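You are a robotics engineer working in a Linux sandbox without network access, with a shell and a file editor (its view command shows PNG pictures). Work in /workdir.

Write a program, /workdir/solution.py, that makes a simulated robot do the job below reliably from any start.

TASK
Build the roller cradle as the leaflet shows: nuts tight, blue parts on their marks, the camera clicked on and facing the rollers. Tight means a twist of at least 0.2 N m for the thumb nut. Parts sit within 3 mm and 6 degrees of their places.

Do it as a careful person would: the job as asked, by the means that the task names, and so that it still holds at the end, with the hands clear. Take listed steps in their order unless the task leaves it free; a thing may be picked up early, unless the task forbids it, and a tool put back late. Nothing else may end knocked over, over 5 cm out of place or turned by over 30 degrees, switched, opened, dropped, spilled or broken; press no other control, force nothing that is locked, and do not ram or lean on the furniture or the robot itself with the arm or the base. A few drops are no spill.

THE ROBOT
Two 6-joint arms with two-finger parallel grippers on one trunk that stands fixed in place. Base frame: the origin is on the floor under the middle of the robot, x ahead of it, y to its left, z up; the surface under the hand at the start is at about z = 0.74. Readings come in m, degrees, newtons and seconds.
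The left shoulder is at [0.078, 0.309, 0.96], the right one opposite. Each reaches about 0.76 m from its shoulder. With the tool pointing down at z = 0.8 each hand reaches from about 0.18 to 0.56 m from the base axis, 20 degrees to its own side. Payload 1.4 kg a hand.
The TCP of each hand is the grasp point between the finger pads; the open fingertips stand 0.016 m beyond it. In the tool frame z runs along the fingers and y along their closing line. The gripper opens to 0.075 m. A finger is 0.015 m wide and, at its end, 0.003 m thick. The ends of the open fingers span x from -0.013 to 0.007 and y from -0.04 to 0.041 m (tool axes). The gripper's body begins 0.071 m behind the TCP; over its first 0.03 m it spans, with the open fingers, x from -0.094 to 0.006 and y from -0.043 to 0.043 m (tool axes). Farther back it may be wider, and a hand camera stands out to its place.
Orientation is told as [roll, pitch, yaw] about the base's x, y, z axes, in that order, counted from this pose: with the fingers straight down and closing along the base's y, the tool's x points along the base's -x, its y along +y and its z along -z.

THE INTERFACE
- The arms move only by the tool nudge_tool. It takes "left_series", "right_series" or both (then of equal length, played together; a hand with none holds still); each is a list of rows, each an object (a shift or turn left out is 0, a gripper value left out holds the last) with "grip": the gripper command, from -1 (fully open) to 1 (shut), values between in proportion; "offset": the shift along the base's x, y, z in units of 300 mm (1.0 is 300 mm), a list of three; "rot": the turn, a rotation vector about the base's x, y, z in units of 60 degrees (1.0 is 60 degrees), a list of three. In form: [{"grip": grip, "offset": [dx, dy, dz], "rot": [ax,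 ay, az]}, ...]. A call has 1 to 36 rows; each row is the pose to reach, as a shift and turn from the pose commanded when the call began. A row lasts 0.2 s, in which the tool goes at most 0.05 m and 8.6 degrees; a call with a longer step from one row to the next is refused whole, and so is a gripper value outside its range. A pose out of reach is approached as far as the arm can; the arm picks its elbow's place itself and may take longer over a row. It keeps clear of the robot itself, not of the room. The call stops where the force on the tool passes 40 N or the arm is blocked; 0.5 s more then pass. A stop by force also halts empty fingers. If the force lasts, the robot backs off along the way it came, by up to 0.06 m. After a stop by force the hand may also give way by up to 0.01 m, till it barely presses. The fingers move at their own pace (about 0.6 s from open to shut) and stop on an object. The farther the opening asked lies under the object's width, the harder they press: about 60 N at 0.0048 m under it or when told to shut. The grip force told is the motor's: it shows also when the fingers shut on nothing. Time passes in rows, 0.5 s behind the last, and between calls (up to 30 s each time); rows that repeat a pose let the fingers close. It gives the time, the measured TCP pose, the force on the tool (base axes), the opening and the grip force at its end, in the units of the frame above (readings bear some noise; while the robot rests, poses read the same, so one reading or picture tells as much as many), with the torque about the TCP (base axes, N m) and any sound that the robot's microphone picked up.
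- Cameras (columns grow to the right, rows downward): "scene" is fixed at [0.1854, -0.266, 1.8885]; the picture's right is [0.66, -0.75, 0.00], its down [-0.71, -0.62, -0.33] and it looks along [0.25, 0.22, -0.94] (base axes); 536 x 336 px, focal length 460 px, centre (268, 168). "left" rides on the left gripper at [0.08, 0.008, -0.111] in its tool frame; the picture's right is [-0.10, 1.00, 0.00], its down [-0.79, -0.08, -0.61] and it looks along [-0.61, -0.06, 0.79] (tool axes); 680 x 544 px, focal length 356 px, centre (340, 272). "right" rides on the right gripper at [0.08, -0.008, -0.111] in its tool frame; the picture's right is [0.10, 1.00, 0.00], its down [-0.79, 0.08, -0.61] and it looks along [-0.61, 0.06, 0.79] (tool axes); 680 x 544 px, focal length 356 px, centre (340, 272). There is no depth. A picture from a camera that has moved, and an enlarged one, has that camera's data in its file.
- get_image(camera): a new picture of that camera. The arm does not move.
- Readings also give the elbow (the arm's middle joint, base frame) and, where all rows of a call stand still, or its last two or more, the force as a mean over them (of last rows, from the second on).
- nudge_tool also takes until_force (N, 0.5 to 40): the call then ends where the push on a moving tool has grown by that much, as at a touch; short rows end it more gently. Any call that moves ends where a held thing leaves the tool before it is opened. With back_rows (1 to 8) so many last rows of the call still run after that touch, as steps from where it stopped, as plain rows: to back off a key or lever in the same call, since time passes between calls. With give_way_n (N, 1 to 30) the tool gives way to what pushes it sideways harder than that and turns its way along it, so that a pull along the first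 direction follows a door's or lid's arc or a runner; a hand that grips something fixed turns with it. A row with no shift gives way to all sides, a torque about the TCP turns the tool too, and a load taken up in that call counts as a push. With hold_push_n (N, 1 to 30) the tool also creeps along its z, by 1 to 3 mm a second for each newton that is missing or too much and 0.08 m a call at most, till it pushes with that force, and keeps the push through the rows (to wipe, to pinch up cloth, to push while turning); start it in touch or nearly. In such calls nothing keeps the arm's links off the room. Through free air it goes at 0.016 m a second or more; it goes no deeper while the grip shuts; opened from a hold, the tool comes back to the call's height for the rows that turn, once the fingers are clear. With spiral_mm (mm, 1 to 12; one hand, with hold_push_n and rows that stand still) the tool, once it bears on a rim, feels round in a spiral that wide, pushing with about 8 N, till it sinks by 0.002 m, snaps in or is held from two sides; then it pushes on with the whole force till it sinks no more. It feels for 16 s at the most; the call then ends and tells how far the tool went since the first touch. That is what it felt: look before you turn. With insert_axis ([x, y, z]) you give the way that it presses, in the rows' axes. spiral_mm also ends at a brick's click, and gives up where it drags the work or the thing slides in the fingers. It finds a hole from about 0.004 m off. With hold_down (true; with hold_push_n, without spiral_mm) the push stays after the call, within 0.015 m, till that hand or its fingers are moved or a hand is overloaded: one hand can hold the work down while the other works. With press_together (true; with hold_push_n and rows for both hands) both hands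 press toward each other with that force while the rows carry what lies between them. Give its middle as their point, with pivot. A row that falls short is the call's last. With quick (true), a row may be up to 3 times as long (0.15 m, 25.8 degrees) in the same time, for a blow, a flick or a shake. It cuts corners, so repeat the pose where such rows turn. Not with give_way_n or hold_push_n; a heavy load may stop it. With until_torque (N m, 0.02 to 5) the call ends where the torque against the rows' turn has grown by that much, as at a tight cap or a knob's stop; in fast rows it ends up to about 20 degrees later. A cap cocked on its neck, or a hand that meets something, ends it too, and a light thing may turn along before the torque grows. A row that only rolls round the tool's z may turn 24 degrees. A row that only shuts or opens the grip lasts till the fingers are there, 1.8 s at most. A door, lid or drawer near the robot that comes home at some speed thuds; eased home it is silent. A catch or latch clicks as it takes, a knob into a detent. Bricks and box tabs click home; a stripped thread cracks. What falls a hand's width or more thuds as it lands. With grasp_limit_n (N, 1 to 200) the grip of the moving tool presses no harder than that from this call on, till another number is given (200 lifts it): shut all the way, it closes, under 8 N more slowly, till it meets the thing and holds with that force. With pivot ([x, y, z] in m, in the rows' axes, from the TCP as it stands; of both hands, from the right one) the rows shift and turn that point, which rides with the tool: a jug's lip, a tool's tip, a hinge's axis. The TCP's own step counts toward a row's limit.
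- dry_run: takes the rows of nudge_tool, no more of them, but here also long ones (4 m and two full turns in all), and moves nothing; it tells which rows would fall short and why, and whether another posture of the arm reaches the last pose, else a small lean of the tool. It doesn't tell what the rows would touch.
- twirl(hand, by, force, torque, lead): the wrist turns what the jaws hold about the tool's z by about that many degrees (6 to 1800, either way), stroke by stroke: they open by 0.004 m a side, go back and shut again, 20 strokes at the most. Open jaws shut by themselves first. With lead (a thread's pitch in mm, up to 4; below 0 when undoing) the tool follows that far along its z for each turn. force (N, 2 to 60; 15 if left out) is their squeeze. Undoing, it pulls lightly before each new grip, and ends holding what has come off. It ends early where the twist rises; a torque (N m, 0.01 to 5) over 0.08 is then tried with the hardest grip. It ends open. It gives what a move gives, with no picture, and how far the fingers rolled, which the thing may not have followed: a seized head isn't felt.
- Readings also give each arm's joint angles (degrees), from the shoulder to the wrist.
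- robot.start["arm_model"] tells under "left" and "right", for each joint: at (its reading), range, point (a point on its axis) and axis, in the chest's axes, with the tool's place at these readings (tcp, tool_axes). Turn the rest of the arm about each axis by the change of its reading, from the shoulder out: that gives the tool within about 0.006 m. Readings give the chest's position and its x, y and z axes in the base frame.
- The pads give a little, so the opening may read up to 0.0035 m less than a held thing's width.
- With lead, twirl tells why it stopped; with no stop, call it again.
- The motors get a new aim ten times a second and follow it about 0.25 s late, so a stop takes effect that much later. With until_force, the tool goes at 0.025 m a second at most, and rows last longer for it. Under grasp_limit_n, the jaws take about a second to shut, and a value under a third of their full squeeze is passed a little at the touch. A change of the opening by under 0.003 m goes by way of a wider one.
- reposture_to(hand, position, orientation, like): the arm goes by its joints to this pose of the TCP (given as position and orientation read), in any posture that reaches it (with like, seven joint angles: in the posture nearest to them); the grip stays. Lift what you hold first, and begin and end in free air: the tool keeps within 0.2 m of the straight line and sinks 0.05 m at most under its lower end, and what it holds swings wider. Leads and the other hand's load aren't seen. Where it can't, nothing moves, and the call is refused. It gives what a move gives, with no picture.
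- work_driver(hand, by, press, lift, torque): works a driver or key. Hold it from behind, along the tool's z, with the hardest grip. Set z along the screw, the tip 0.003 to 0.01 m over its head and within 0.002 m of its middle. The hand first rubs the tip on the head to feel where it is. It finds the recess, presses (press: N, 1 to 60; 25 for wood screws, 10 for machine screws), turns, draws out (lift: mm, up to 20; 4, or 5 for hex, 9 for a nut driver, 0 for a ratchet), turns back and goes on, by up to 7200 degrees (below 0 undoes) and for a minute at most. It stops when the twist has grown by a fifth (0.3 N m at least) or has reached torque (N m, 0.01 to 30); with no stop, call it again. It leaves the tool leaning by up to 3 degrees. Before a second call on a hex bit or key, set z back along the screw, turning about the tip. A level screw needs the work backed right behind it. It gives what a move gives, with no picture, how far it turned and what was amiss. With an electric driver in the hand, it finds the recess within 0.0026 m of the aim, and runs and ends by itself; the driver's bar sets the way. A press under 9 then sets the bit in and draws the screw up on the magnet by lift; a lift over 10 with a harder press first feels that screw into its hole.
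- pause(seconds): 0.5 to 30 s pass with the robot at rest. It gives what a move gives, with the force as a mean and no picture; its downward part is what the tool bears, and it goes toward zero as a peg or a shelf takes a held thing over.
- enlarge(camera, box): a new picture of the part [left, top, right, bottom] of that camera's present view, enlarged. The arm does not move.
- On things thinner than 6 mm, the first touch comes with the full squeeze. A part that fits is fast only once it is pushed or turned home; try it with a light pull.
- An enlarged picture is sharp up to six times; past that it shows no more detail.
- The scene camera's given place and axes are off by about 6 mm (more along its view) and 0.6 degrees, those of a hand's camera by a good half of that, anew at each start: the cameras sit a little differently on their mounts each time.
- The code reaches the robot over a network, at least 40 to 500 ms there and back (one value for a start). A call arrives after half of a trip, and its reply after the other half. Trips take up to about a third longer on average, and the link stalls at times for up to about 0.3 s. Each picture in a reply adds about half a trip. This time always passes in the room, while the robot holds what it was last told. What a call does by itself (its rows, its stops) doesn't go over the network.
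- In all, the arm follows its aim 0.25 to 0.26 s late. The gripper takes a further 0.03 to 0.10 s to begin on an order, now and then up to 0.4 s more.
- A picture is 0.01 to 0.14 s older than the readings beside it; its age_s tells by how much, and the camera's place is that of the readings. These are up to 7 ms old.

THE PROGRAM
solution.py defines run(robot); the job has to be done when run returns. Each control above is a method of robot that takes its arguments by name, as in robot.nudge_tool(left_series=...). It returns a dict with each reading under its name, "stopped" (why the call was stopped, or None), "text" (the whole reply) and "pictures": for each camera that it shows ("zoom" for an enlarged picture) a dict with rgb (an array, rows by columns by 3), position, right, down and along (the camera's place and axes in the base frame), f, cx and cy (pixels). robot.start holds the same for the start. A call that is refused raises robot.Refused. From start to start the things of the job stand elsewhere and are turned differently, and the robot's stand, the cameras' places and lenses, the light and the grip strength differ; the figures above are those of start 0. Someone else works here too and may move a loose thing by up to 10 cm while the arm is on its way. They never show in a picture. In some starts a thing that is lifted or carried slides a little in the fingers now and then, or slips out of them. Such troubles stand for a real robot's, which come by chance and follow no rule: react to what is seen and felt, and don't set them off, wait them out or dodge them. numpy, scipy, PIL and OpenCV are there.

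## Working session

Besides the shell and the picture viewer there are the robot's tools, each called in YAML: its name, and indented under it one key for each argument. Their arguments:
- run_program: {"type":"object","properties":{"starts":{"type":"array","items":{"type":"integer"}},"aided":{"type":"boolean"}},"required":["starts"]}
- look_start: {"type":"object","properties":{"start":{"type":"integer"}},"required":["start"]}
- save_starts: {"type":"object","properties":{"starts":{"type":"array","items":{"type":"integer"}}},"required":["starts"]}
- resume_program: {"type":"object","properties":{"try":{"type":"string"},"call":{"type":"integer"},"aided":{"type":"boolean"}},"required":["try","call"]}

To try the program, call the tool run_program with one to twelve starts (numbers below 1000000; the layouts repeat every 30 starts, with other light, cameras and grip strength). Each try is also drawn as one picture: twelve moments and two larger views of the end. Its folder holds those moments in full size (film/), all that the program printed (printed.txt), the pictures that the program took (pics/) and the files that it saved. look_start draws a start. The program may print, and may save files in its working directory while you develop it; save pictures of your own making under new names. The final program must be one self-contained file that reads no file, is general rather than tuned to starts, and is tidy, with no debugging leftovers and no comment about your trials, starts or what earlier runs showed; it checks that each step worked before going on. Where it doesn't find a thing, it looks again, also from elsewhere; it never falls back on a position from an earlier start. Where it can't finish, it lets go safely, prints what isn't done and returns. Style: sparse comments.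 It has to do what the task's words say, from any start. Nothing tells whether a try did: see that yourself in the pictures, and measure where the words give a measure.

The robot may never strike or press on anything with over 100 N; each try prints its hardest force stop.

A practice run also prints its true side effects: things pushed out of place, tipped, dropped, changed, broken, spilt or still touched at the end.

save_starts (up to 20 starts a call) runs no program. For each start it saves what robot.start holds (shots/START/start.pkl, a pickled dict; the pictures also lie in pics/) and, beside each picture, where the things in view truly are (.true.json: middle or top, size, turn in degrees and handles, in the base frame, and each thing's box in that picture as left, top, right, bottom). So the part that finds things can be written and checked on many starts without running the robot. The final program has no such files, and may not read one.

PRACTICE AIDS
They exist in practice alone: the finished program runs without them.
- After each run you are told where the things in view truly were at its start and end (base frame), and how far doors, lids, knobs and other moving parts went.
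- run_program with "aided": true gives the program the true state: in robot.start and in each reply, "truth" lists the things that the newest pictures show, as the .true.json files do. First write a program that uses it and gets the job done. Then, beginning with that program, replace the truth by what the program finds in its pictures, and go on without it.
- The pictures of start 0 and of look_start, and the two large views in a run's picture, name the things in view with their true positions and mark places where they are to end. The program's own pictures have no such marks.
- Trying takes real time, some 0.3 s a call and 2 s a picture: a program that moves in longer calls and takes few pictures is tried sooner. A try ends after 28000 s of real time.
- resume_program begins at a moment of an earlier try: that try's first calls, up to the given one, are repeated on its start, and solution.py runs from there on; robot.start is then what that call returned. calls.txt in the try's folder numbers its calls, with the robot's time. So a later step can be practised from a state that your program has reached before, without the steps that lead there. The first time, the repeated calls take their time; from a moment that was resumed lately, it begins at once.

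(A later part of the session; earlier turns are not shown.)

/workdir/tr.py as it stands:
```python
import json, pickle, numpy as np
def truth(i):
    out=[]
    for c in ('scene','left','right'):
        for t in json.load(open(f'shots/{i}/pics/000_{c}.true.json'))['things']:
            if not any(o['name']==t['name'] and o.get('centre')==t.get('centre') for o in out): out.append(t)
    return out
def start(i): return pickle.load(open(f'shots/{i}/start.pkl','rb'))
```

```bash
cd /workdir && cat src/g_things.py src/h_find.py
```

```text
# ---------------------------------------------------------------- the kinds of things and the leaflet's plan

PAD = np.array([-2, 0, 8]) * MM
OPEN = 75 * MM
DOWN = np.diag([-1.0, 1, -1])


class Kind:
    """pinches: (middle of the pads, closing axis, width, cost); the shape repeats `turns` times about z, `rolls` about x."""

    def __init__(self, name, shape, count=1, turns=1, rolls=1, pinches=()):
        self.name, self.shape, self.count, self.pinches = name, shape, count, pinches
        self.colour = shape.solids[0].colour
        self.twins = np.array([turned(standing(0, 0, 0, 2 * math.pi * i / turns), EX * 2 * math.pi * k / rolls, shape.centre)
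                               for i in range(turns) for k in range(rolls)])
        self.weight = sum(s.hull.volume * (20e3 if s.colour == METAL else 10e3) for s in shape.solids)
        self.looks, self.reliefs = {}, {}

    @cached_property
    def rests(self):
        """Poses in which it lies still on a level floor, the upright one first."""
        solids, corners, hull = self.shape.solids, self.shape.corners, self.shape.outer.hull
        middle = np.average([s.centre for s in solids], 0, [s.hull.volume for s in solids])
        found = []
        for down in [-EZ] + list(hull.equations[:, :3]) * bool(self.pinches):
            axis = np.cross(down, -EZ)
            R = rot((unit(axis) if norm(axis) > 1e-6 else EX) * math.acos(np.clip(-down[2], -1, 1)))
            tipped = unit(circle(-EZ, 2, 0.1)) @ R
            steady = ((corners - middle) @ tipped.T).max(0).min() > ((corners - middle) @ down).max() - 0.02 * MM
            if not found or steady and all((self.twins[:, :3, :3] @ down @ -T[2, :3]).max() < 0.93 for T in found):
                found.append(pose(np.append(-(R @ self.shape.centre)[:2], (corners @ down).max()), R))
        return found

    @cached_property
    def grasps(self):
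        """Tool poses in the thing's frame, with their widths and costs."""
        found = []
        for middle, axis, width, cost in self.pinches:
            round_about = len(self.twins) > 4 and norm(self.twins[1][:3, :3] @ axis - axis) < 1e-6
            for y in (axis, -axis):
                z = -EZ if abs(y[2]) < 0.5 else EX
                for lean in range(-40, 61, 10) if round_about else range(-180, 180, 5):
                    R = rot(y * -lean * DEG) @ np.array([np.cross(y, z), y, z]).T
                    found.append((pose(np.array(middle) * MM - R @ PAD, R), width * MM, cost))
        found = [g for g in found if self.shape.distance(apply(g[0], finger_points(g[1]))).min() > -0.4 * MM]
        return [np.array(c) for c in zip(*found)]

    def repeats(self, rest):
        return (self.twins[:, :3, :3] @ rest[2, :3] @ rest[2, :3] > 0.999).sum()

    def relief(self, T):
        """The thing's own relief as it lies, and the transform from the base frame into that relief."""
        level = T[:3, 0] if abs(T[2, 0]) < 0.7 else T[:3, 1]
        centred = inv(standing(T[0, 3], T[1, 3], T[2, 3] - 1, heading(level)))
        key = tuple(np.round(T[2, :3] * 30))
        if key not in self.reliefs:
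            self.reliefs[key] = Relief([(self.shape, centred @ T)])
        return self.reliefs[key], centred

    def nearest_twin(self, T, like):
        twins = T @ self.twins
        return twins[np.argmax((twins[:, :3, :3] * like[:3, :3]).sum((1, 2)))]

    def look(self, way):
        """Edges and skin that are seen from about this direction of the thing's frame."""
        key = tuple(np.round(unit(way) * 5).astype(int))
        if key not in self.looks:
            shape, eye = self.shape, self.shape.centre + unit(way) * 8 * self.shape.radius
            i, outline = shape.facing(np.eye(4), eye)
            weight = shape.length[i] * np.where(outline | (shape.kind[i] == Shape.HOLE), 1, 0.3)
            i = i[np.searchsorted(np.cumsum(weight), (np.arange(140) + 0.5) / 140 * weight.sum())]
            i = i[~shape.hides(np.eye(4), eye, shape.points[i] + unit(shape.n1[i] + shape.n2[i]) * 0.1 * MM)]
            self.looks[key] = (shape.points[i], shape.tangents[i], *shape.skin_in_sight(np.eye(4), eye))
        return self.looks[key]


def cloud(solids, step):
    return np.vstack([np.vstack([s.corners, s.skin(step * MM)[0]]) for s in solids])


FINGERTIP = cloud(FINGERS[1].solids[:1], 4)


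def finger_points(gap, points=FINGERTIP):
    return np.vstack([(points + EY * gap / 2) * (1, s, 1) for s in (-1, 1)])


PLATE = Kind('plate', plate_shape(), turns=2)
LEAFLET = Kind('leaflet', leaflet_shape())
BOARD = Kind('board', board_shape(), turns=4)
RACK = Kind('rack', rack_shape(), turns=2)
SLOTS = [pose((0, y * MM, 30.3 * MM)) for y in (-75, -25, 25, 75)]
FULL_RACK = Kind('rack', Shape(RACK.shape.solids + [lathe(T[:3, 3] / MM, 0, [(-7, 18), (7, 18)], RED) for T in SLOTS], step=4), turns=2)
BRACKET = Kind('bracket', bracket_shape(), 4, pinches=[
    ((0, -17.95, 27), EY, 4.1, 0), ((0, -17.95, 24), EX, 50, 0.6)])
NUT = Kind('thumb nut', nut_shape(), 4, 24, pinches=[((0, 0, 45), EY, 26.2, 0), ((0, 0, 24), EY, 13.9, 2)])
RAIL = Kind('rail', rail_shape(), 1, 2, 4, [((x, 0, 12), EY, 20, abs(x) / 40) for x in range(-40, 41, 20)])
SADDLE = Kind('saddle', saddle_shape(), 2, 2, pinches=[((0, 0, 38), EX, 25, 0), ((0, 0, 11), EY, 36, 2)])
ROLLER = Kind('roller', roller_shape(), 4, 2, 24, [((0, 0, 16.5), EX, 15, 0.3), ((0, 0, 4), EY, 36, 0)])
STOP = Kind('end stop', stop_shape(), pinches=[
    ((-5, 0, 78), EY, 35.7, 0), ((-2.7, 0, 83), EX, 18.2, 0), ((-5, 0, 50), EY, 35.7, 0.5), ((-5, 0, 45), EX, 13.6, 1)])
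POST = Kind('camera post', post_shape(), 1, 2, pinches=[
    ((0, 0, z), axis, 17.8, (72 - z) / 50) for axis in (EX, EY) for z in (72, 48)])
CAMERA = Kind('camera', camera_shape(), pinches=[((0, 0, 16), EY, 43.5, 0), ((4.5, 0, 16), EX, 34.7, 0.6)])
PARTS = [RAIL, SADDLE, STOP, POST, ROLLER, CAMERA, NUT, BRACKET]


class Thing:
    """doubt: how far (mm) it may be from T; level: it lies plainly on its floor; built: it is in its place."""

    def __init__(self, kind, T, doubt=7.0, score=1.0):
        self.kind, self.shape, self.T, self.doubt, self.score = kind, kind.shape, T, doubt, score
        self.level, self.built = True, False

    @property
    def centre(self):
        return apply(self.T, self.shape.centre)

    @property
    def body(self):
        return self.shape, self.T


class Place:
    """Where a part belongs (mm, degrees) on its base; it begins to engage `entry` mm above that."""

    def __init__(self, kind, x, y, z, yaw, entry, base=None):
        self.kind, self.local, self.entry, self.base = kind, standing(x * MM, y * MM, z * MM, yaw * DEG), entry * MM, base
        self.thing = None

    def goal(self, plate):
        return (self.base.thing if self.base else plate).T @ self.local


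def leaflet_steps():
    corners = [(a, b) for b in (1, -1) for a in (-1, 1)]
    saddles = [Place(SADDLE, x, 0, 0.5, 0, 19.5) for x in (-42, 42)]
    post = Place(POST, 138, 0, 0.5, 0, 19.5)
    return [[Place(BRACKET, a * 95, b * 30.4, 0, 90 - 90 * b, 17) for a, b in corners],
            [Place(NUT, a * 108, b * 36.4, 4.1, 0, 13) for a, b in corners],
            [Place(RAIL, 0, 0, 0, 0, 40)],
            saddles,
            [Place(ROLLER, 0, b * 23.1, 48.4, 0, 8, saddle) for saddle in saddles for b in (1, -1)],
            [Place(STOP, -138, 0, 0.5, 0, 19.5), post],
            [Place(CAMERA, 0, 0, 88, 180, 8, post)]]


# ---------------------------------------------------------------- finding things

CELL = 2.5 * MM
GRID = np.stack(np.meshgrid(np.arange(0.1, 1.0, CELL), np.arange(-0.8, 0.8, CELL), TABLE_Z, indexing='ij'), -1)[:, :, 0]
FLAT = np.array([1, 1, 0])


def cell_of(points):
    index = np.clip(np.round((np.asarray(points)[..., :2] - GRID[0, 0, :2]) / CELL), 0, np.array(GRID.shape[:2]) - 1).astype(int)
    return index[..., 0], index[..., 1]


def loose_freedom(shape, T, doubt, level=True):
    turn = min(doubt * MM / shape.radius / DEG, 12)
    upright = (0.3, 0.2) if level else (min(doubt, 5), min(turn, 6))
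    return freedom(apply(T, shape.centre), np.array([doubt, doubt, upright[0]]), np.array([upright[1], upright[1], turn]))


def colour_match(view, shape, T, blockers):
    """How well the picture has the thing's materials, and how much of the thing is in sight."""
    points, colours = shape.skin_in_sight(T, view.T[:3, 3])
    points = apply(T, points)
    seen = view.shows(points)
    for other, place in blockers:
        seen[seen] = ~other.hides(place, view.T[:3, 3], points[seen])
    if seen.sum() < 5:
        return 0.0, 0.0
    found = likeness(sample(view.colours[..., :3], view.project(points[seen])), sample(view.colours[..., 3:], view.project(points[seen])))
    match = found[np.arange(seen.sum()), colours[seen]]
    main = colours[seen] == shape.solids[0].colour
    return float(min(match.mean(), match[main].mean() if main.any() else 1)), float(seen.mean())


def likeness(*layers):
    """Bare metal mirrors the table and the plate."""
    colours = np.concatenate(layers, -1)
    colours[..., METAL] = np.maximum(colours[..., METAL], 0.75 * (1 - colours[..., BLUE] - colours[..., RED]) - 0.3 * colours[..., BLACK])
    return colours


class World:
    """What is known of the table and the things on it."""

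    def __init__(self):
        self.things = []
        self.bare = np.zeros(GRID.shape[:2], np.uint8)
        self.table = np.ones(GRID.shape[:2], np.uint8)

    def all(self, kind):
        return [t for t in self.things if t.kind is kind]

    def lacking(self, kinds):
        return [k for k in kinds if len(self.all(k)) < k.count]

    def bodies(self, *but):
        return [t.body for t in self.things if t not in but]

    def floor(self, point):
        under = np.array([point[0], point[1], TABLE_Z + 6 * MM])
        raised = any(t.shape.solids[0].distance(apply(inv(t.T), under)) < 0 for t in self.all(PLATE) + self.all(BOARD))
        return PLATE_TOP if raised else TABLE_Z

    def note_table(self, view):
        wood = (sample(view.colours[..., WOOD], view.project(GRID)) > 0.5) & view.shows(GRID)
        self.bare |= cv2.morphologyEx(wood.astype(np.uint8), cv2.MORPH_OPEN, np.ones((3, 3)))
        labels = cv2.connectedComponents(cv2.morphologyEx(self.bare, cv2.MORPH_OPEN, np.ones((15, 15))))[1]
        middle = (np.abs(GRID[..., :2] - (0.55, 0)) < (0.2, 0.45)).all(-1)
        wide = np.isin(labels, labels[middle & (labels > 0)])
        if wide.any():
            self.table = cv2.fillConvexPoly(np.zeros_like(self.bare), cv2.convexHull(cv2.findNonZero(wide.astype(np.uint8))), 1)


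def paint(image, view, shape, T, margin, value):
    for solid in shape.solids:
        corners = apply(T, solid.corners + margin * np.sign(solid.corners - solid.centre))
        if ((corners - view.T[:3, 3]) @ view.T[:3, 2]).min() > 0.005:
            cv2.fillConvexPoly(image, cv2.convexHull(view.project(corners).astype(np.int32)), value)


class Finder:
    """Searches one picture for things that the world still lacks."""
    SIZE, SLIDE = 120, 22
    GOOD, FAIR = 0.72, 0.55

    def __init__(self, world, view, robot):
        self.world, self.view, self.robot = world, view, robot
        self.unexplained = np.ones(view.rgb.shape[:2], np.float32)
        world.note_table(view)
        for body in robot + world.bodies():
            self.explain(*body)

    def explain(self, shape, T):
        paint(self.unexplained, self.view, shape, T, 2 * MM, 0)

    def blobs(self, colour, size, height):
        """How much each place of the table stands out as an unexplained patch of this material."""
        grid = GRID + EZ * height
        patch = sample(self.view.colours[..., colour] * self.unexplained, self.view.project(grid)) * self.view.shows(grid)
        inner, outer = (cv2.blur(patch, (int(k * size / CELL) | 1,) * 2) for k in (1, 5))
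        behind = cell_of(self.view.at_height(self.view.project(grid), TABLE_Z))
        return cv2.blur(inner - outer, (5, 5)) * self.world.table * (self.world.table[behind] if colour == METAL else 1)

    def guesses(self, kind, rests, seed, yaws=None):
        """The likeliest poses near the seed, by sliding each look of the thing over the picture."""
        reach = max(kind.shape.radius, 0.035) * 2.1
        view = self.view.cut(seed, reach, self.SIZE)
        maps = np.concatenate([1 / (1 + (edge_maps(view.tones) / 1.5) ** 2), likeness(view.colours).transpose(2, 0, 1)])
        maps = np.pad(maps, [(0, 0)] + [(self.SLIDE, self.SLIDE)] * 2)
        windows = np.lib.stride_tricks.sliding_window_view(maps, (2 * self.SLIDE + 1,) * 2, (1, 2))
        pixel, floor, found = view.project(seed), self.world.floor(seed), []

        def vote(layers, uv):
            u, v = np.clip(np.round(uv), 0, self.SIZE - 1).astype(int).T
            return windows[layers, v, u].mean(0)

        for rest in rests:
            height = floor + apply(rest, kind.shape.centre)[2]
            place = view.at_height(pixel, height)
            for yaw in np.arange(0, 360 / kind.repeats(rest) - 1, 10 if reach < 0.15 else 6) * DEG if yaws is None else yaws:
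                T = standing(*place[:2], floor, yaw) @ rest
                points, tangents, skin, colours = kind.look((view.T[:3, 3] - place) @ T[:3, :3])
                uv = view.project(apply(T, points))
                along = view.project(apply(T, points + tangents * MM)) - uv
                layers = np.round(np.arctan2(along[:, 0], -along[:, 1]) / math.pi * 8).astype(int) % 8
                score = vote(layers, uv) * vote(8 + colours, view.project(apply(T, skin)))
                v, u = np.unravel_index(score.argmax(), score.shape)
                middle = view.at_height(pixel + (u - self.SLIDE, v - self.SLIDE), height)
                found.append((float(score[v, u]), shifted(T, middle - place), rest, yaw))
        return sorted(found, key=lambda f: -f[0])

    def judge(self, kind, T):
        view, shape = self.view, kind.shape
        middle, low = apply(T, shape.centre), apply(T, shape.corners)[:, 2].min()
        if kind.pinches:
            T = shifted(T, view.at_height(view.project(middle), middle[2] - low + self.world.floor(middle)) - middle)
        blockers = self.robot + [t.body for t in self.world.things if t.kind not in (PLATE, BOARD)]
        fit = Fit(view, [(shape, T)], [(loose_freedom(shape, T, 0.05 * shape.radius / MM), [0])], blockers)
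        T = (fit.search(4, 300) if shape.radius > 0.07 else fit).refine((5, 3, 2, 2)).poses()[0]
        if kind is RAIL:
            T = self.slid(T)
        match, share = colour_match(view, shape, T, blockers)
        inside = apply(T, shape.skin[0])
        clash = any((s.distance(apply(inv(P), inside)) < -2 * MM).mean() > 0.1 for s, P in self.world.bodies())
        if clash or share < 0.55 or not self.world.table[cell_of(apply(T, shape.centre))]:
            return Thing(kind, T, score=0)
        return Thing(kind, T, score=fit.support[0] * ramp(match, 0.3, 0.72) - min(1.5 * self.leftover(kind, T), 0.2))

    def slid(self, T):
        """The rail's pose, moved along its length to where most of it is."""
        steps = np.arange(-350, 351)
        line = apply(T, RAIL.shape.centre + np.outer(steps, EX) * MM) + EZ * 10 * MM
        metal = sample(self.view.colours[..., METAL] * self.unexplained, self.view.project(line))
        sums = np.convolve(np.where(self.view.shows(line), metal, 0.5), np.ones(311), 'same')
        return T @ pose(EX * steps[sums.argmax()] * MM)

    def leftover(self, kind, T):
        """The share of the thing's surroundings that has its colour and belongs to nothing else."""
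        ring = np.zeros(self.unexplained.shape, np.uint8)
        paint(ring, self.view, kind.shape, T, 7 * MM, 1)
        paint(ring, self.view, kind.shape, T, 2 * MM, 0)
        ring = np.nonzero(ring)
        return float((self.view.colours[..., kind.colour][ring] * self.unexplained[ring]).sum() / (len(ring[0]) + 1))

    def best_near(self, kinds, seed, toppled):
        found = [(f, kind) for kind in kinds for f in self.guesses(kind, kind.rests[1:] if toppled else kind.rests[:1], seed)]
        found.sort(key=lambda f: -f[0][0])
        tried, things = [], []
        for (score, T, rest, yaw), kind in found:
            if len(tried) == 4 or score < max(0.25, 0.75 * found[0][0][0]):
                break
            if not any(rest is r and abs(wrap(yaw - y)) < 25 * DEG for r, y in tried):
                tried.append((rest, yaw))
                T = self.guesses(kind, [rest], apply(T, kind.shape.centre), yaw + np.arange(-3, 4) * 3 * DEG)[0][1]
                things.append(self.judge(kind, T))
        return things

    def take(self, kinds, seed, least):
        things = self.best_near(kinds, seed, False)
        if max((t.score for t in things), default=0) < 0.75:
            for thing in self.best_near(kinds, seed, True):
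                thing.score -= 0.05 if thing.kind is NUT else 0.15
                things.append(thing)
        best = max(things, key=lambda t: t.score, default=None)
        if best and best.score > least:
            self.world.things.append(best)
            self.explain(*best.body)
            return best

    def find(self, kinds, size, height=0.025, least=FAIR, patience=5):
        spent = np.ones(GRID.shape[:2], np.float32)
        while patience and self.world.lacking(kinds):
            blobs = self.blobs(kinds[0].colour, size, height) * spent
            i, j = np.unravel_index(blobs.argmax(), blobs.shape)
            if blobs[i, j] < 0.15:
                break
            if not self.take(self.world.lacking(kinds), GRID[i, j] + EZ * height, least):
                cv2.circle(spent, (int(j), int(i)), int(max(size, 0.025) / CELL), 0, -1)
                patience -= 1

    def find_furniture(self):
        self.find([PLATE], 0.11, 0.012)
        self.find([LEAFLET], 0.2, 0.11, 0.45)
        self.find([BOARD], 0.08, 0.012, 0.4, 2)

    def find_parts(self, least=FAIR):
        world = self.world
        if world.lacking([RACK]):
            self.find([FULL_RACK], 0.05, least=0.45, patience=3)
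            for full in world.all(FULL_RACK):
                world.things.remove(full)
                world.things += [Thing(RACK, full.T)] + [Thing(ROLLER, full.T @ slot) for slot in SLOTS]
        else:
            self.find([ROLLER], 0.015, 0.015, least)
        self.find([SADDLE, STOP, POST], 0.025, 0.04, least, 8)
        self.find([RAIL], 0.02, 0.02, least, 8)
        self.find([CAMERA, NUT], 0.022, 0.03, least, 6)
        self.find([BRACKET], 0.025, 0.02, least, 8)
        for plate in world.all(PLATE):
            for x, y in itertools.product(range(-140, 141, 40), (-40, 0, 40)):
                seed = apply(plate.T, np.array([x, y, 26]) * MM)
                if world.lacking([NUT]) and self.view.shows(seed):
                    things = [t for t in self.best_near([NUT], seed, False) if t.score > least]
                    world.things += things[:1]
```

```bash
cd /workdir && cat src/i_body.py src/j_arm.py src/k_plan.py
```

```text
# ---------------------------------------------------------------- the robot's body

HAND = Shape(PALM.solids + [lathe((-44, 0, 0), 2, [(-205, 30), (-110, 30)], BLACK, 8),
                            box((68, 101), (-23, 23), (-137, -105), BLACK), box((-16, 68), (-10, 10), (-128, -117), BLACK)], step=50)
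LINK = Shape([lathe((0, 0, 0), 2, [(-45, 50), (300, 50)], BLACK, 8)], step=100)
KNUCKLE = Shape([box((-100, 45), (-50, 50), (-120, 35), BLACK)], step=100)


def finger_bodies(T, gap):
    return [(FINGERS[s], T @ pose(EY * s * gap / 2)) for s in (-1, 1)]


def arm_bodies(side, q, gap):
    T, joints = forward(side, q)
    pitches = q[1], q[1] + q[2] - FORE_BEND, q[1:4].sum()
    links = [pose(p, rot(EZ * q[0]) @ rot(EY * a)) for p, a in zip(joints[[0, 1, 3]], pitches)]
    return list(zip((LINK, LINK, KNUCKLE), links)) + [(HAND, T)] + finger_bodies(T, gap)


class Relief:
    """The heights of things, seen from above."""

    def __init__(self, bodies):
        corners = np.vstack([apply(T, shape.corners) for shape, T in bodies] + [GRID[150, 320]] * (not bodies))[:, :2]
        self.low = corners.min(0) - 0.09
        self.heights = np.full(((corners.max(0) + 0.09 - self.low) / MM // 4 * 4).astype(int), TABLE_Z, np.float32)
        self.grown = {}
        for shape, T in bodies:
            for solid in shape.solids:
                self.add(solid, T)

    def add(self, solid, T):
        corners = (apply(T, solid.corners)[:, :2] - self.low) / MM
        (i, j), (k, m) = corners.min(0).astype(int), corners.max(0).astype(int) + 1
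        normals = solid.planes[:, :3] @ T[:3, :3].T
        xy = (np.moveaxis(np.mgrid[i:k, j:m], 0, -1) + 0.5) * MM + self.low
        offsets = xy @ normals[:, :2].T + solid.planes[:, 3] - normals @ T[:3, 3]
        up = normals[:, 2] > 0.05
        top = (-offsets[..., up] / normals[up, 2]).min(-1)
        inside = (offsets + top[..., None] * normals[:, 2]).max(-1) < 0.2 * MM
        self.heights[i:k, j:m] = np.maximum(self.heights[i:k, j:m], np.where(inside, top, 0))

    def under(self, points, margin):
        """The greatest height within `margin` mm of each point."""
        step = 1 if margin < 4 else 2 if margin < 14 else 4
        if margin not in self.grown:
            coarse = cv2.dilate(self.heights, np.ones((step, step)), anchor=(0, 0))[::step, ::step]
            disc = cv2.getStructuringElement(cv2.MORPH_ELLIPSE, (2 * int(margin / step) + 1,) * 2)
            self.grown[margin] = cv2.dilate(coarse, disc)
        grown = self.grown[margin]
        index = ((points[..., :2] - self.low) / (step * MM)).astype(int)
        return grown[index[..., 0].clip(0, grown.shape[0] - 1), index[..., 1].clip(0, grown.shape[1] - 1)]

    def spares(self, poses, points, margin, headroom=None):
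        placed = points @ poses[:, :3, :3].transpose(0, 2, 1) + poses[:, None, :3, 3]
        return (placed[..., 2] - self.under(placed, margin)).min(1) > (margin if headroom is None else headroom) * MM

    def admits(self, poses, gap, extra=0):
        """For which tool poses the hand keeps off everything, with `extra` mm to spare."""
        ok = np.ones(len(poses), bool)
        for points, margin, headroom in ((finger_points(gap), 1 + extra, 1.5 + max(extra - 5, 0)), (HAND_POINTS, 7 + extra, None),
                                         (finger_points(gap, FINGER_ROOT), 3 + extra, None), (WRIST_POINTS, 48 + extra, None)):
            ok[ok] = self.spares(poses[ok], points, margin, headroom)
        return ok


FINGER_ROOT = cloud(FINGERS[1].solids[1:], 11)
HAND_POINTS = cloud(HAND.solids, 18)
WRIST_POINTS = np.array([(-44, 0, -170), (-44, 0, -240)]) * MM


# ---------------------------------------------------------------- moving a soft arm

STIFFNESS = np.array([80, 80, 80, 10, 10, 10])
FRICTION = np.array([0.2, 0.65, 0.6, 0.33, 0.4, 0.45]) * DEG
JOINT_SETS = np.array(list(itertools.product((0, 1), repeat=6))[1:])


class Trouble(Exception):
    """A step did not go as planned."""


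def orientation_of(T):
    R = T[:3, :3] @ DOWN
    return [math.degrees(a) for a in (math.atan2(R[2, 1], R[2, 2]), -math.asin(R[2, 0]), math.atan2(R[1, 0], R[0, 0]))]


class Arm:
    def __init__(self, robot, side):
        self.robot, self.side, self.sign = robot, side, 1 if side == 'left' else -1
        self.home = np.array([75 * self.sign, -8, 100, 80, 0, 30 * self.sign]) * DEG
        self.q = self.read(robot.start)
        self.aim, self.play_side, self.opening = self.q, np.zeros(6), OPEN
        self.cal = Calibration(side, inv(forward(side, self.q)[0]) @ View(robot.start['pictures'][side]).T)
        self.kicks = np.array([FRICTION, FRICTION]) * 1.1
        self.held, self.hold = None, None
        self.anchor()

    def read(self, reply):
        """Takes in the readings and gives the joint angles that agree best with them."""
        side, s = self.side, self.sign
        self.gap, self.torque = reply[side + '_finger_gap'], np.array(reply[side + '_ft_torque'])
        a, (roll, pitch, yaw) = reply[side + '_joint angles'], np.array(reply[side + '_orientation']) * DEG
        q = np.array([-s * a[0], a[1], a[3], a[4], s * (a[5] - 90), -s * a[6]]) * DEG
        T = pose(reply[side + '_position'], rot(EZ * yaw) @ rot(EY * pitch) @ rot(EX * roll) @ DOWN)
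        J = jacobian(side, q) / UNITS[:, None]
        return q + np.linalg.solve(J.T @ J + np.eye(6) * 2 / DEG ** 2, J.T @ (difference(T, forward(side, q)[0]) / UNITS))

    def note(self, reply):
        q = self.read(reply)
        self.play_side = np.clip(self.play_side + (q - self.q) / (0.2 * DEG), -1, 1)
        self.q, self.text = q, reply['text']

    def anchor(self):
        """Makes the commanded pose the present one, so that it is known again."""
        T = forward(self.side, self.q)[0]
        self.aim = self.q
        try:
            self.note(self.robot.reposture_to(hand=self.side, position=T[:3, 3].tolist(), orientation=orientation_of(T)))
        except self.robot.Refused:
            pass

    @property
    def state(self):
        return self.q, self.play_side, self.aim - self.q

    @property
    def tool(self):
        return self.cal.tool(*self.state)

    @property
    def carried(self):
        return self.tool @ self.hold

    def bodies(self):
        return arm_bodies(self.side, self.q + self.cal.x[Calibration.ZERO], self.gap)

    def send(self, aims, opening=None, **options):
        """Commands the joint angles row by row; gives the reason if the robot stopped short."""
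        self.opening = self.opening if opening is None else float(np.clip(opening, 0, OPEN))
        longest = np.array([0.047, 8.1 * DEG]) * (3 if options.get('quick') else 1)
        path, todo = [(self.aim, forward(self.side, self.aim)[0])], [np.clip(q, *LIMITS.T) for q in aims][::-1]
        while todo:
            T = forward(self.side, todo[-1])[0]
            excess = (np.linalg.norm(difference(T, path[-1][1]).reshape(2, 3), axis=1) / longest).max()
            if excess > 1:
                todo.append(path[-1][0] + (todo[-1] - path[-1][0]) / math.ceil(excess * 1.05))
            else:
                path.append((todo.pop(), T))
        for k in range(1, len(path), 36):
            steps = [difference(T, path[k - 1][1]) for _, T in path[k:k + 36]]
            rows = [{'offset': (d[:3] / 0.3).tolist(), 'rot': (d[3:] / (60 * DEG)).tolist(), 'grip': 1 - 2 * self.opening / OPEN}
                    for d in steps]
            reply = self.robot.nudge_tool(**{self.side + '_series': rows}, **options)
            self.note(reply)
            self.aim = path[k + len(rows) - 1][0]
            stopped = reply['stopped'] or 'out of reach' * ('out of reach' in reply['text'])
            if stopped:
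                self.anchor()
                return stopped

    def move(self, aims, opening=None, **options):
        stopped = self.send(aims, opening, **options)
        if stopped:
            raise Trouble(stopped)

    def grip(self, opening, **options):
        self.send([self.aim], opening, **options)

    def pushing(self, q, force, point=None):
        """The aim at which the arm, standing at q, presses with this force through a point of the tool's frame."""
        arm = np.zeros(3) if point is None else forward(self.side, q)[0][:3, :3] @ point
        return q + (lever(arm) @ jacobian(self.side, q))[:3].T @ force / STIFFNESS

    def resting(self, q):
        return self.pushing(q, EZ * self.held.kind.weight, apply(self.hold, self.held.shape.centre)) if self.held else q

    def led(self, path):
        """Aims that lead the joints along the path against their friction."""
        steps = np.diff([self.q] + list(path), axis=0)
        return [self.resting(q) + FRICTION * np.clip(d * len(path) / (0.4 * DEG), -1, 1) for q, d in zip(path, steps)]

    def glide(self, path, opening=None):
        aims = self.led(path)
        self.move(aims + [aims[-1], self.resting(path[-1])], opening)

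    def joints(self, T):
        if self.cal.room(T)[1] < 0:
            raise Trouble('a place is out of reach')
        return self.cal.joints(T)

    def line(self, T, step=12, start=None):
        start = self.tool if start is None else start
        way = difference(T, start)
        n = int(np.abs(way / UNITS * (1, 1, 1, 2, 2, 2)).max() / step) + 1
        return [self.joints(moved(start, way * (k + 1) / n)) for k in range(n)]

    def above(self, T, height):
        """Joint angles with the tool that far over T; the shoulder lifts it where a straight lift is out of reach."""
        straight = next((h for h in np.linspace(height, 0, 9) if self.cal.room(shifted(T, EZ * h))[0][2] > 28 * DEG
                         and self.cal.room(shifted(T, EZ * h))[1] > 2 * DEG), 0)
        q = self.joints(shifted(T, EZ * straight))
        q[1] -= (height - straight) / norm((T[:3, 3] - ARM_BASE[self.side])[:2])
        return q

    def rise(self, height, opening=None, step=12):
        T, n = self.tool, int(height / (step * MM)) + 1
        self.glide([self.above(T, height * (k + 1) / n) for k in range(n)], opening)

    def miss(self, T, point, allowed):
        """The error at a point of the tool's frame and how the joints change it, in units of what is allowed."""
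        tool = self.tool
        scale = lever(tool[:3, :3] @ point) / (np.array(allowed) * UNITS)[:, None]
        return scale @ difference(T, tool), scale @ jacobian(self.side, self.q)

    def settle(self, T, allowed=(0.8, 0.8, 1, 1, 1, 1), point=PAD, tries=8):
        """Taps single joints over their friction till the tool is within so many mm and degrees of T."""
        for _ in range(tries):
            miss, J = self.miss(T, point, allowed)
            if np.abs(miss).max() < 1:
                return True
            Js = J * JOINT_SETS[:, None]
            steps = np.linalg.solve(Js.transpose(0, 2, 1) @ Js + np.eye(6) / (3 * DEG) ** 2, (miss @ Js)[..., None])[..., 0]
            step = steps[np.argmin(((steps @ J.T - miss) ** 2).sum(1) + ((Js * 0.025 * DEG) ** 2).sum((1, 2)))]
            if np.abs(step).max() > 0.9 * DEG:
                self.glide([self.q + step])
                continue
            before, which = self.q, ((step > 0).astype(int), range(6))
            rest = self.resting(before + step)
            self.move([rest + np.sign(step) * self.kicks[which] + 0.5 * step, rest])
            self.kicks[which] += 0.7 * np.clip(np.sign(step) * (before + step - self.q), -0.15 * DEG, 0.2 * DEG)
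            self.kicks = np.clip(self.kicks, 0.4 * FRICTION, 2.2 * FRICTION)
        return np.abs(self.miss(T, point, allowed)[0]).max() < 1

    def picture(self, point=None, zoom=1):
        view = View(self.robot.start['pictures'][self.side])
        if zoom > 1:
            view.T = self.tool @ self.cal.mount
            size = np.array(view.rgb.shape[1::-1])
            corner = np.clip(view.project(point) - size / zoom / 2, 0, size - size / zoom).astype(int)
            box = corner.tolist() + (corner + size / zoom).astype(int).tolist()
            view = View(self.robot.enlarge(camera=self.side, box=box)['pictures']['zoom'])
        else:
            view = View(self.robot.get_image(camera=self.side)['pictures'][self.side])
        view.T = self.tool @ self.cal.mount
        return view


# ---------------------------------------------------------------- planning grasps and ways

# room beside each open finger, further margin (mm), cost
ROOMINESS = [(3.5, 0, 2.5), (5, 2, 0.8), (8, 5, 0)]
REGRASP = 3.5


def lean_of(T):
    return np.arctan2(-T[..., 2, 0], -T[..., 2, 2])


def strain(arm, poses):
    """The cost of holding the tool at these poses; infinite if out of reach."""
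    q, room = arm.cal.room(poses)
    cost = 2 * ramp(room, 12 * DEG, 3 * DEG) + 2 * ramp(q[..., 2], 52 * DEG, 28 * DEG) + 2 * ramp(np.abs(q[..., 4]), 45 * DEG, 80 * DEG)
    return np.where((room > 3 * DEG) & (q[..., 2] > 27 * DEG) & (np.abs(q[..., 0]) < 95 * DEG), cost, np.inf)


class Stance:
    """A thing at one pose, and what each of its grasps costs there for each arm."""

    def __init__(self, arms, kind, T, relief, lift=0.02, care=1.0):
        grasps, widths, costs = kind.grasps
        self.kind, self.T = kind, T
        poses = (T @ kind.twins)[:, None] @ grasps
        twin, grasp = np.nonzero((np.abs(poses[..., 2, 1]) < 0.26) & (np.abs(lean_of(poses) - 8 * DEG) < 66 * DEG))
        poses = poses[twin, grasp]
        cost = care * (np.array([np.maximum(strain(arm, poses), strain(arm, pose(EZ * lift) @ poses)) for arm in arms])
                       + ((lean_of(poses) - 15 * DEG) / (35 * DEG)) ** 2 + 8 * np.abs(poses[:, 2, 1]) + costs[grasp] / 2)
        level = np.full(len(poses), -1)
        own, centred = kind.relief(T)
        for width in np.unique(widths):
            i = np.flatnonzero((widths[grasp] == width) & np.isfinite(cost).any(0))
            i = i[own.spares(centred @ poses[i], finger_points(width + 7 * MM), 1) & own.spares(centred @ poses[i], HAND_POINTS, 5)]
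            for k, (spare, extra, _) in enumerate(ROOMINESS):
                i = i[relief.admits(poses[i], width + 2 * spare * MM, extra)]
                level[i] = k
        table = np.full((len(arms), len(kind.twins), len(grasps)), np.inf)
        table[:, twin, grasp] = cost + np.array([r[2] for r in ROOMINESS] + [np.inf])[level]
        self.levels = np.zeros(table.shape[1:], int)
        self.levels[twin, grasp] = level
        self.costs, self.twins = table.min(1), table.argmin(1)

    def chosen(self, a, g):
        """The thing's pose as this arm's grasp takes it, and the opening of the fingers."""
        twin = self.twins[a, g]
        return self.T @ self.kind.twins[twin], self.kind.grasps[1][g] + 2 * ROOMINESS[self.levels[twin, g]][0] * MM


class Carry:
    """One taking up and setting down."""

    def __init__(self, arms, source, target):
        total = source.costs + target.costs
        a, g = np.unravel_index(total.argmin(), total.shape)
        self.arm, self.cost, self.target = arms[a], total[a, g], target
        self.grasp, self.width = source.kind.grasps[0][g], source.kind.grasps[1][g]
        (self.start, self.opening), (self.end, self.release) = source.chosen(a, g), target.chosen(a, g)


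def free_spots(world, relief, count=9):
    free = world.table & (relief.under(GRID, 4) < TABLE_Z + MM) & cv2.morphologyEx(world.bare, cv2.MORPH_CLOSE, np.ones((21, 21)))
    room = cv2.distanceTransform(free, cv2.DIST_L2, 5) * CELL
    merit = np.minimum(room, 0.075) - 0.03 * np.abs(GRID[..., 1]) - 0.1 * np.abs(GRID[..., 0] - 0.38)
    merit[(room < 0.04) | (GRID[..., 0] > 0.56) | (np.abs(GRID[..., 1]) > 0.52) | (cv2.erode(world.table, np.ones((45, 45))) == 0)] = -1
    spots = []
    while len(spots) < count and merit.max() > 0:
        spots.append(GRID[np.unravel_index(merit.argmax(), merit.shape)])
        merit[np.linalg.norm(GRID - spots[-1], axis=-1) < 0.09] = -1
    return spots


def stopovers(world, arms, kind, relief, rests):
    """Stances on free places of the table."""
    stances = []
    for spot, rest in itertools.product(free_spots(world, relief), rests):
        for yaw in np.arange(0, 360 / kind.repeats(rest) - 1, 30) * DEG:
            T = standing(*spot, yaw) @ rest
            skin = apply(T, kind.shape.skin[0])
            if relief.under(skin, 12).max() < TABLE_Z + MM and world.table[cell_of(skin)].all():
                stances.append(Stance(arms, kind, T, relief))
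    return stances


def plan_carry(world, arms, thing, goal, lift, ignored=()):
    """The next carry on the cheapest way to the goal, and whether it is the last; with no goal, one to a free place."""
    kind, relief = thing.kind, Relief(world.bodies(thing, *ignored))
    source = Stance(arms, kind, thing.T, relief)
    lying = max(kind.rests, key=lambda rest: ((thing.T @ kind.twins)[:, 2, :3] @ rest[2, :3]).max())
    if goal is None:
        stops = stopovers(world, arms, kind, Relief(world.bodies()), [kind.rests[0], lying])
        carries = [Carry(arms, source, stop) for stop in stops if norm(stop.T[:3, 3] - thing.centre) > 0.12]
        return min(carries, key=lambda c: c.cost, default=None), False
    target = Stance(arms, kind, goal, relief, lift, 1.5)
    direct = Carry(arms, source, target)
    least = source.costs.min() + target.costs.min()
    if direct.cost <= least + REGRASP:
        return direct, True
    stops = stopovers(world, arms, kind, relief, kind.rests[:1] if lying is kind.rests[0] else kind.rests)
    if not stops:
        return direct, True
    costs, onward = np.array([s.costs for s in stops]), target.costs
    for _ in range(3):
        remaining = (costs + onward).min((1, 2)) + REGRASP
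        onward = np.minimum(onward, (costs + remaining[:, None, None]).min(0))
    totals = (costs + source.costs).min((1, 2)) + remaining
    return (direct, True) if direct.cost <= totals.min() else (Carry(arms, source, stops[totals.argmin()]), False)


def plan_way(arm, relief, goal, opening):
    """Joint angles of a way to the goal that keeps the hand and its load off everything."""
    ends = np.array([arm.cal.tool(q)[:3, 3] for q in (arm.q, goal)])

    def clear(a, b):
        n = int(np.abs((b - a) * (1, 1, 1, 0.5, 0.5, 0.3)).max() / (1.5 * DEG)) + 2
        poses = np.array([arm.cal.tool(q) for q in np.linspace(a, b, n)])
        away = np.linalg.norm(poses[:, None, :3, 3] - ends, axis=2).min(1)
        for near, far, extra in ((0.01, 0.04, 0), (0.04, 0.09, 5), (0.09, 9, 17)):
            some = poses[(away > near) & (away <= far)]
            if not all(relief.admits(some, gap, extra).all() for gap in {arm.gap, opening or arm.gap}):
                return False
            if arm.held and not relief.spares(some @ arm.hold, arm.held.shape.skin[0], 3 + extra).all():
                return False
        return True

    def lifted(q, k):
        up = q - np.array([0, 9, 0, 0, 0, 0]) * k * DEG
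        folded = up + np.array([0, -6, 9, 0, 0, 0]) * k * DEG * ramp(q[2], 110 * DEG, 60 * DEG)
        return [np.clip(v, *(LIMITS.T * 0.97)) for v in (q + (up - q) / max(k, 1), folded)] * (k > 0)

    for i, k in sorted(itertools.product(range(5), repeat=2), key=sum):
        way = [arm.q] + lifted(arm.q, i)[i < 2:] + lifted(goal, k)[k < 2:][::-1] + [goal]
        if all(clear(a, b) for a, b in zip(way, way[1:])):
            return way[1:]
    raise Trouble('no free way for the hand')


def plan_view(arm, relief, point, distance, roll=0):
    """Joint angles from which the hand's camera looks steeply down on the point, clear of the fingers."""
    sight = arm.cal.mount[:3, 3] + distance * rot(EY * -21 * DEG)[:, 2]
    out = heading(point - ARM_BASE[arm.side])
    turns = [rot(EZ * out) @ rot(EY * -tip * DEG) @ rot(EZ * yaw * DEG) @ rot(EY * back * DEG) @ DOWN
             for tip in range(0, 61, 6) for yaw in range(-100, 101, 20) for back in (0, 15)]
    poses = np.array([pose(point - R @ sight, R) for R in turns])
    cost = (strain(arm, poses) + 5 * (poses[:, 2, :3] @ unit(sight - arm.cal.mount[:3, 3]))
            + np.abs(arm.cal.room(poses)[0][:, 5] - roll * DEG) / (40 * DEG))
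    cost[~relief.admits(poses, OPEN, 17)] = np.inf
    return arm.cal.joints(poses[cost.argmin()]) if np.isfinite(cost.min()) else None
```

```bash
cd /workdir && cat t12.py t13.py; grep -n "def mosaic0" -A22 exp0.py
```

```text
from lib import *
ims=[]
for i in [int(a) for a in sys.argv[1:]] or (7,37,67,1,4,10,16,20,21,24,27,29):
    v=mosaic(i); w=World(); t=time.time()
    rb=sum([arm_bodies(h,np.array([s*75,-8,100,85,0,s*30])*DEG,.075) for h,s in (('left',1),('right',-1))],[])
    f=Finder(w,v,rb); f.find_furniture(); t1=time.time(); f.find_parts()
    print(i,'%.1f %.1f'%(t1-t,time.time()-t1),' '.join('%s%d%s'%(x.kind.name.split()[-1][:2],x.score*100,'' if x.T[2,2]>.9 else '!') for x in w.things if x.kind is not ROLLER),[k.name for k in w.lacking(PARTS+[PLATE,LEAFLET,BOARD,RACK])],compare(w,i))
    for x in w.things:
        if x.score<.72 and x.kind.pinches or x.T[2,2]<.9:
            c=v.cut(x.centre,x.shape.radius*1.4,240); c.rgb=cv2.GaussianBlur(c.rgb,(0,0),1); ims.append(overlay(c,[x],text=False)); cv2.putText(ims[-1],'%d %s %.2f'%(i,x.kind.name,x.score),(2,12),0,.45,(255,255,255))
save('a',tile(ims[:32],8))
# offline planner check on true layouts
from lib import *
from tr import truth,start
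class Rb:
    Refused=Exception
    def reposture_to(s,**k): raise Exception()
def world(i):
    r=Rb(); r.start=start(i); arms=[Arm(r,'left'),Arm(r,'right')]; w=World()
    v=View(r.start['pictures']['scene']); v.rgb=cv2.resize(v.rgb,None,fx=2,fy=2); v.f*=2; v.c=(v.c+.5)*2-.5
    f=Finder(w,v,sum([a.bodies() for a in arms],[])); f.find([PLATE],.11,.012,.2); f.find([LEAFLET],.2,.11,.2); f.find([BOARD],.08,.012,.3,2); w.bare[:]=1
    R=[]
    for t in truth(i):
        k=NAMES[t['name']]; T=standing(0,0,0,t['yaw']*DEG+(k is CAMERA)*math.pi)
        if k is NUT and t['tilt']>20: T=T@k.rests[1 if t['tilt']<150 else 2]
        T=shifted(T,np.array(t['centre'])-apply(T,k.shape.centre)); w.things.append(Thing(k,T))
        if k is ROLLER: R.append(T)
    if len(R)==4: w.things.append(Thing(RACK,pose(np.mean([T[:3,3] for T in R],0)-EZ*.03,R[0][:3,:3])))
    return w,arms
if __name__=='__main__':
  for i in [int(a) for a in sys.argv[1:]] or range(30):
    w,arms=world(i); t0=time.time(); out=[]
    if not w.all(PLATE): print(i,'no plate'); continue
    pl=w.all(PLATE)[0]; pl.T=PLATE.nearest_twin(pl.T,standing(0,0,0,-math.pi/2)); pl.T=standing(*pl.T[:2,3],PLATE_TOP,heading(pl.T[:,0]))
    for step in leaflet_steps():
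        for p in step:
            g=p.goal(pl); c=[t for t in w.all(p.kind) if not t.built]
            if c:
                t=min(c,key=lambda t:t.centre[1]*-np.sign(g[1,3])); s=''
                for n in range(4):
                    cy,last=plan_carry(w,arms,t,g,p.entry+.012)
                    if not np.isfinite(cy.cost): s+='X(%s d%.2f)'%('src' if np.isfinite(cy.target.costs.min()) else 'goal',min(norm((t.centre-b)[:2]) for b in ARM_BASE.values())); break
                    s+=cy.arm.side[0].upper()+'%d'%cy.cost
                    if last: break
                    t.T=cy.end
                out.append(p.kind.name.split()[-1][:2]+s)
            else: t=Thing(p.kind,g); w.things.append(t)
            t.T=g; t.built=True; p.thing=t
    print(i,'%.2f %.0fs'%(pl.T[0,3],time.time()-t0),' '.join(out))
37:def mosaic0(robot):
38-    v=View(robot.get_image(camera='scene')['pictures']['scene']); H,W=v.rgb.shape[:2]
39-    k=int(np.clip(math.ceil(1000*norm(v.T[:3,3]-[.5,0,.74])/v.f),2,4))
40-    X,Y=np.meshgrid(np.linspace(.14,.86,40),np.linspace(-.72,.62,60)); uv=v.project(np.stack([X,Y,X*0+.76],-1)).reshape(-1,2)
41-    big=cv2.resize(v.rgb,None,fx=k,fy=k,interpolation=cv2.INTER_CUBIC); n=0
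42-    for i in range(k):
43-        for j in range(k):
44-            b=[j*W/k,i*H/k,(j+1)*W/k,(i+1)*H/k]
45-            if ((uv>b[:2])&(uv<b[2:])).all(1).sum()>8:
46-                p=robot.enlarge(camera='scene',box=b)['pictures']['zoom']; big[i*H:(i+1)*H,j*W:(j+1)*W]=p['rgb']; n+=1
47-                chk=(p['f']/v.f,p['cx']+j*W-k*W/2,p['cy']+i*H-k*H/2)
48-    v.rgb=big; v.f*=k; v.c=(v.c+.5)*k-.5
49-    return v,n,chk
```

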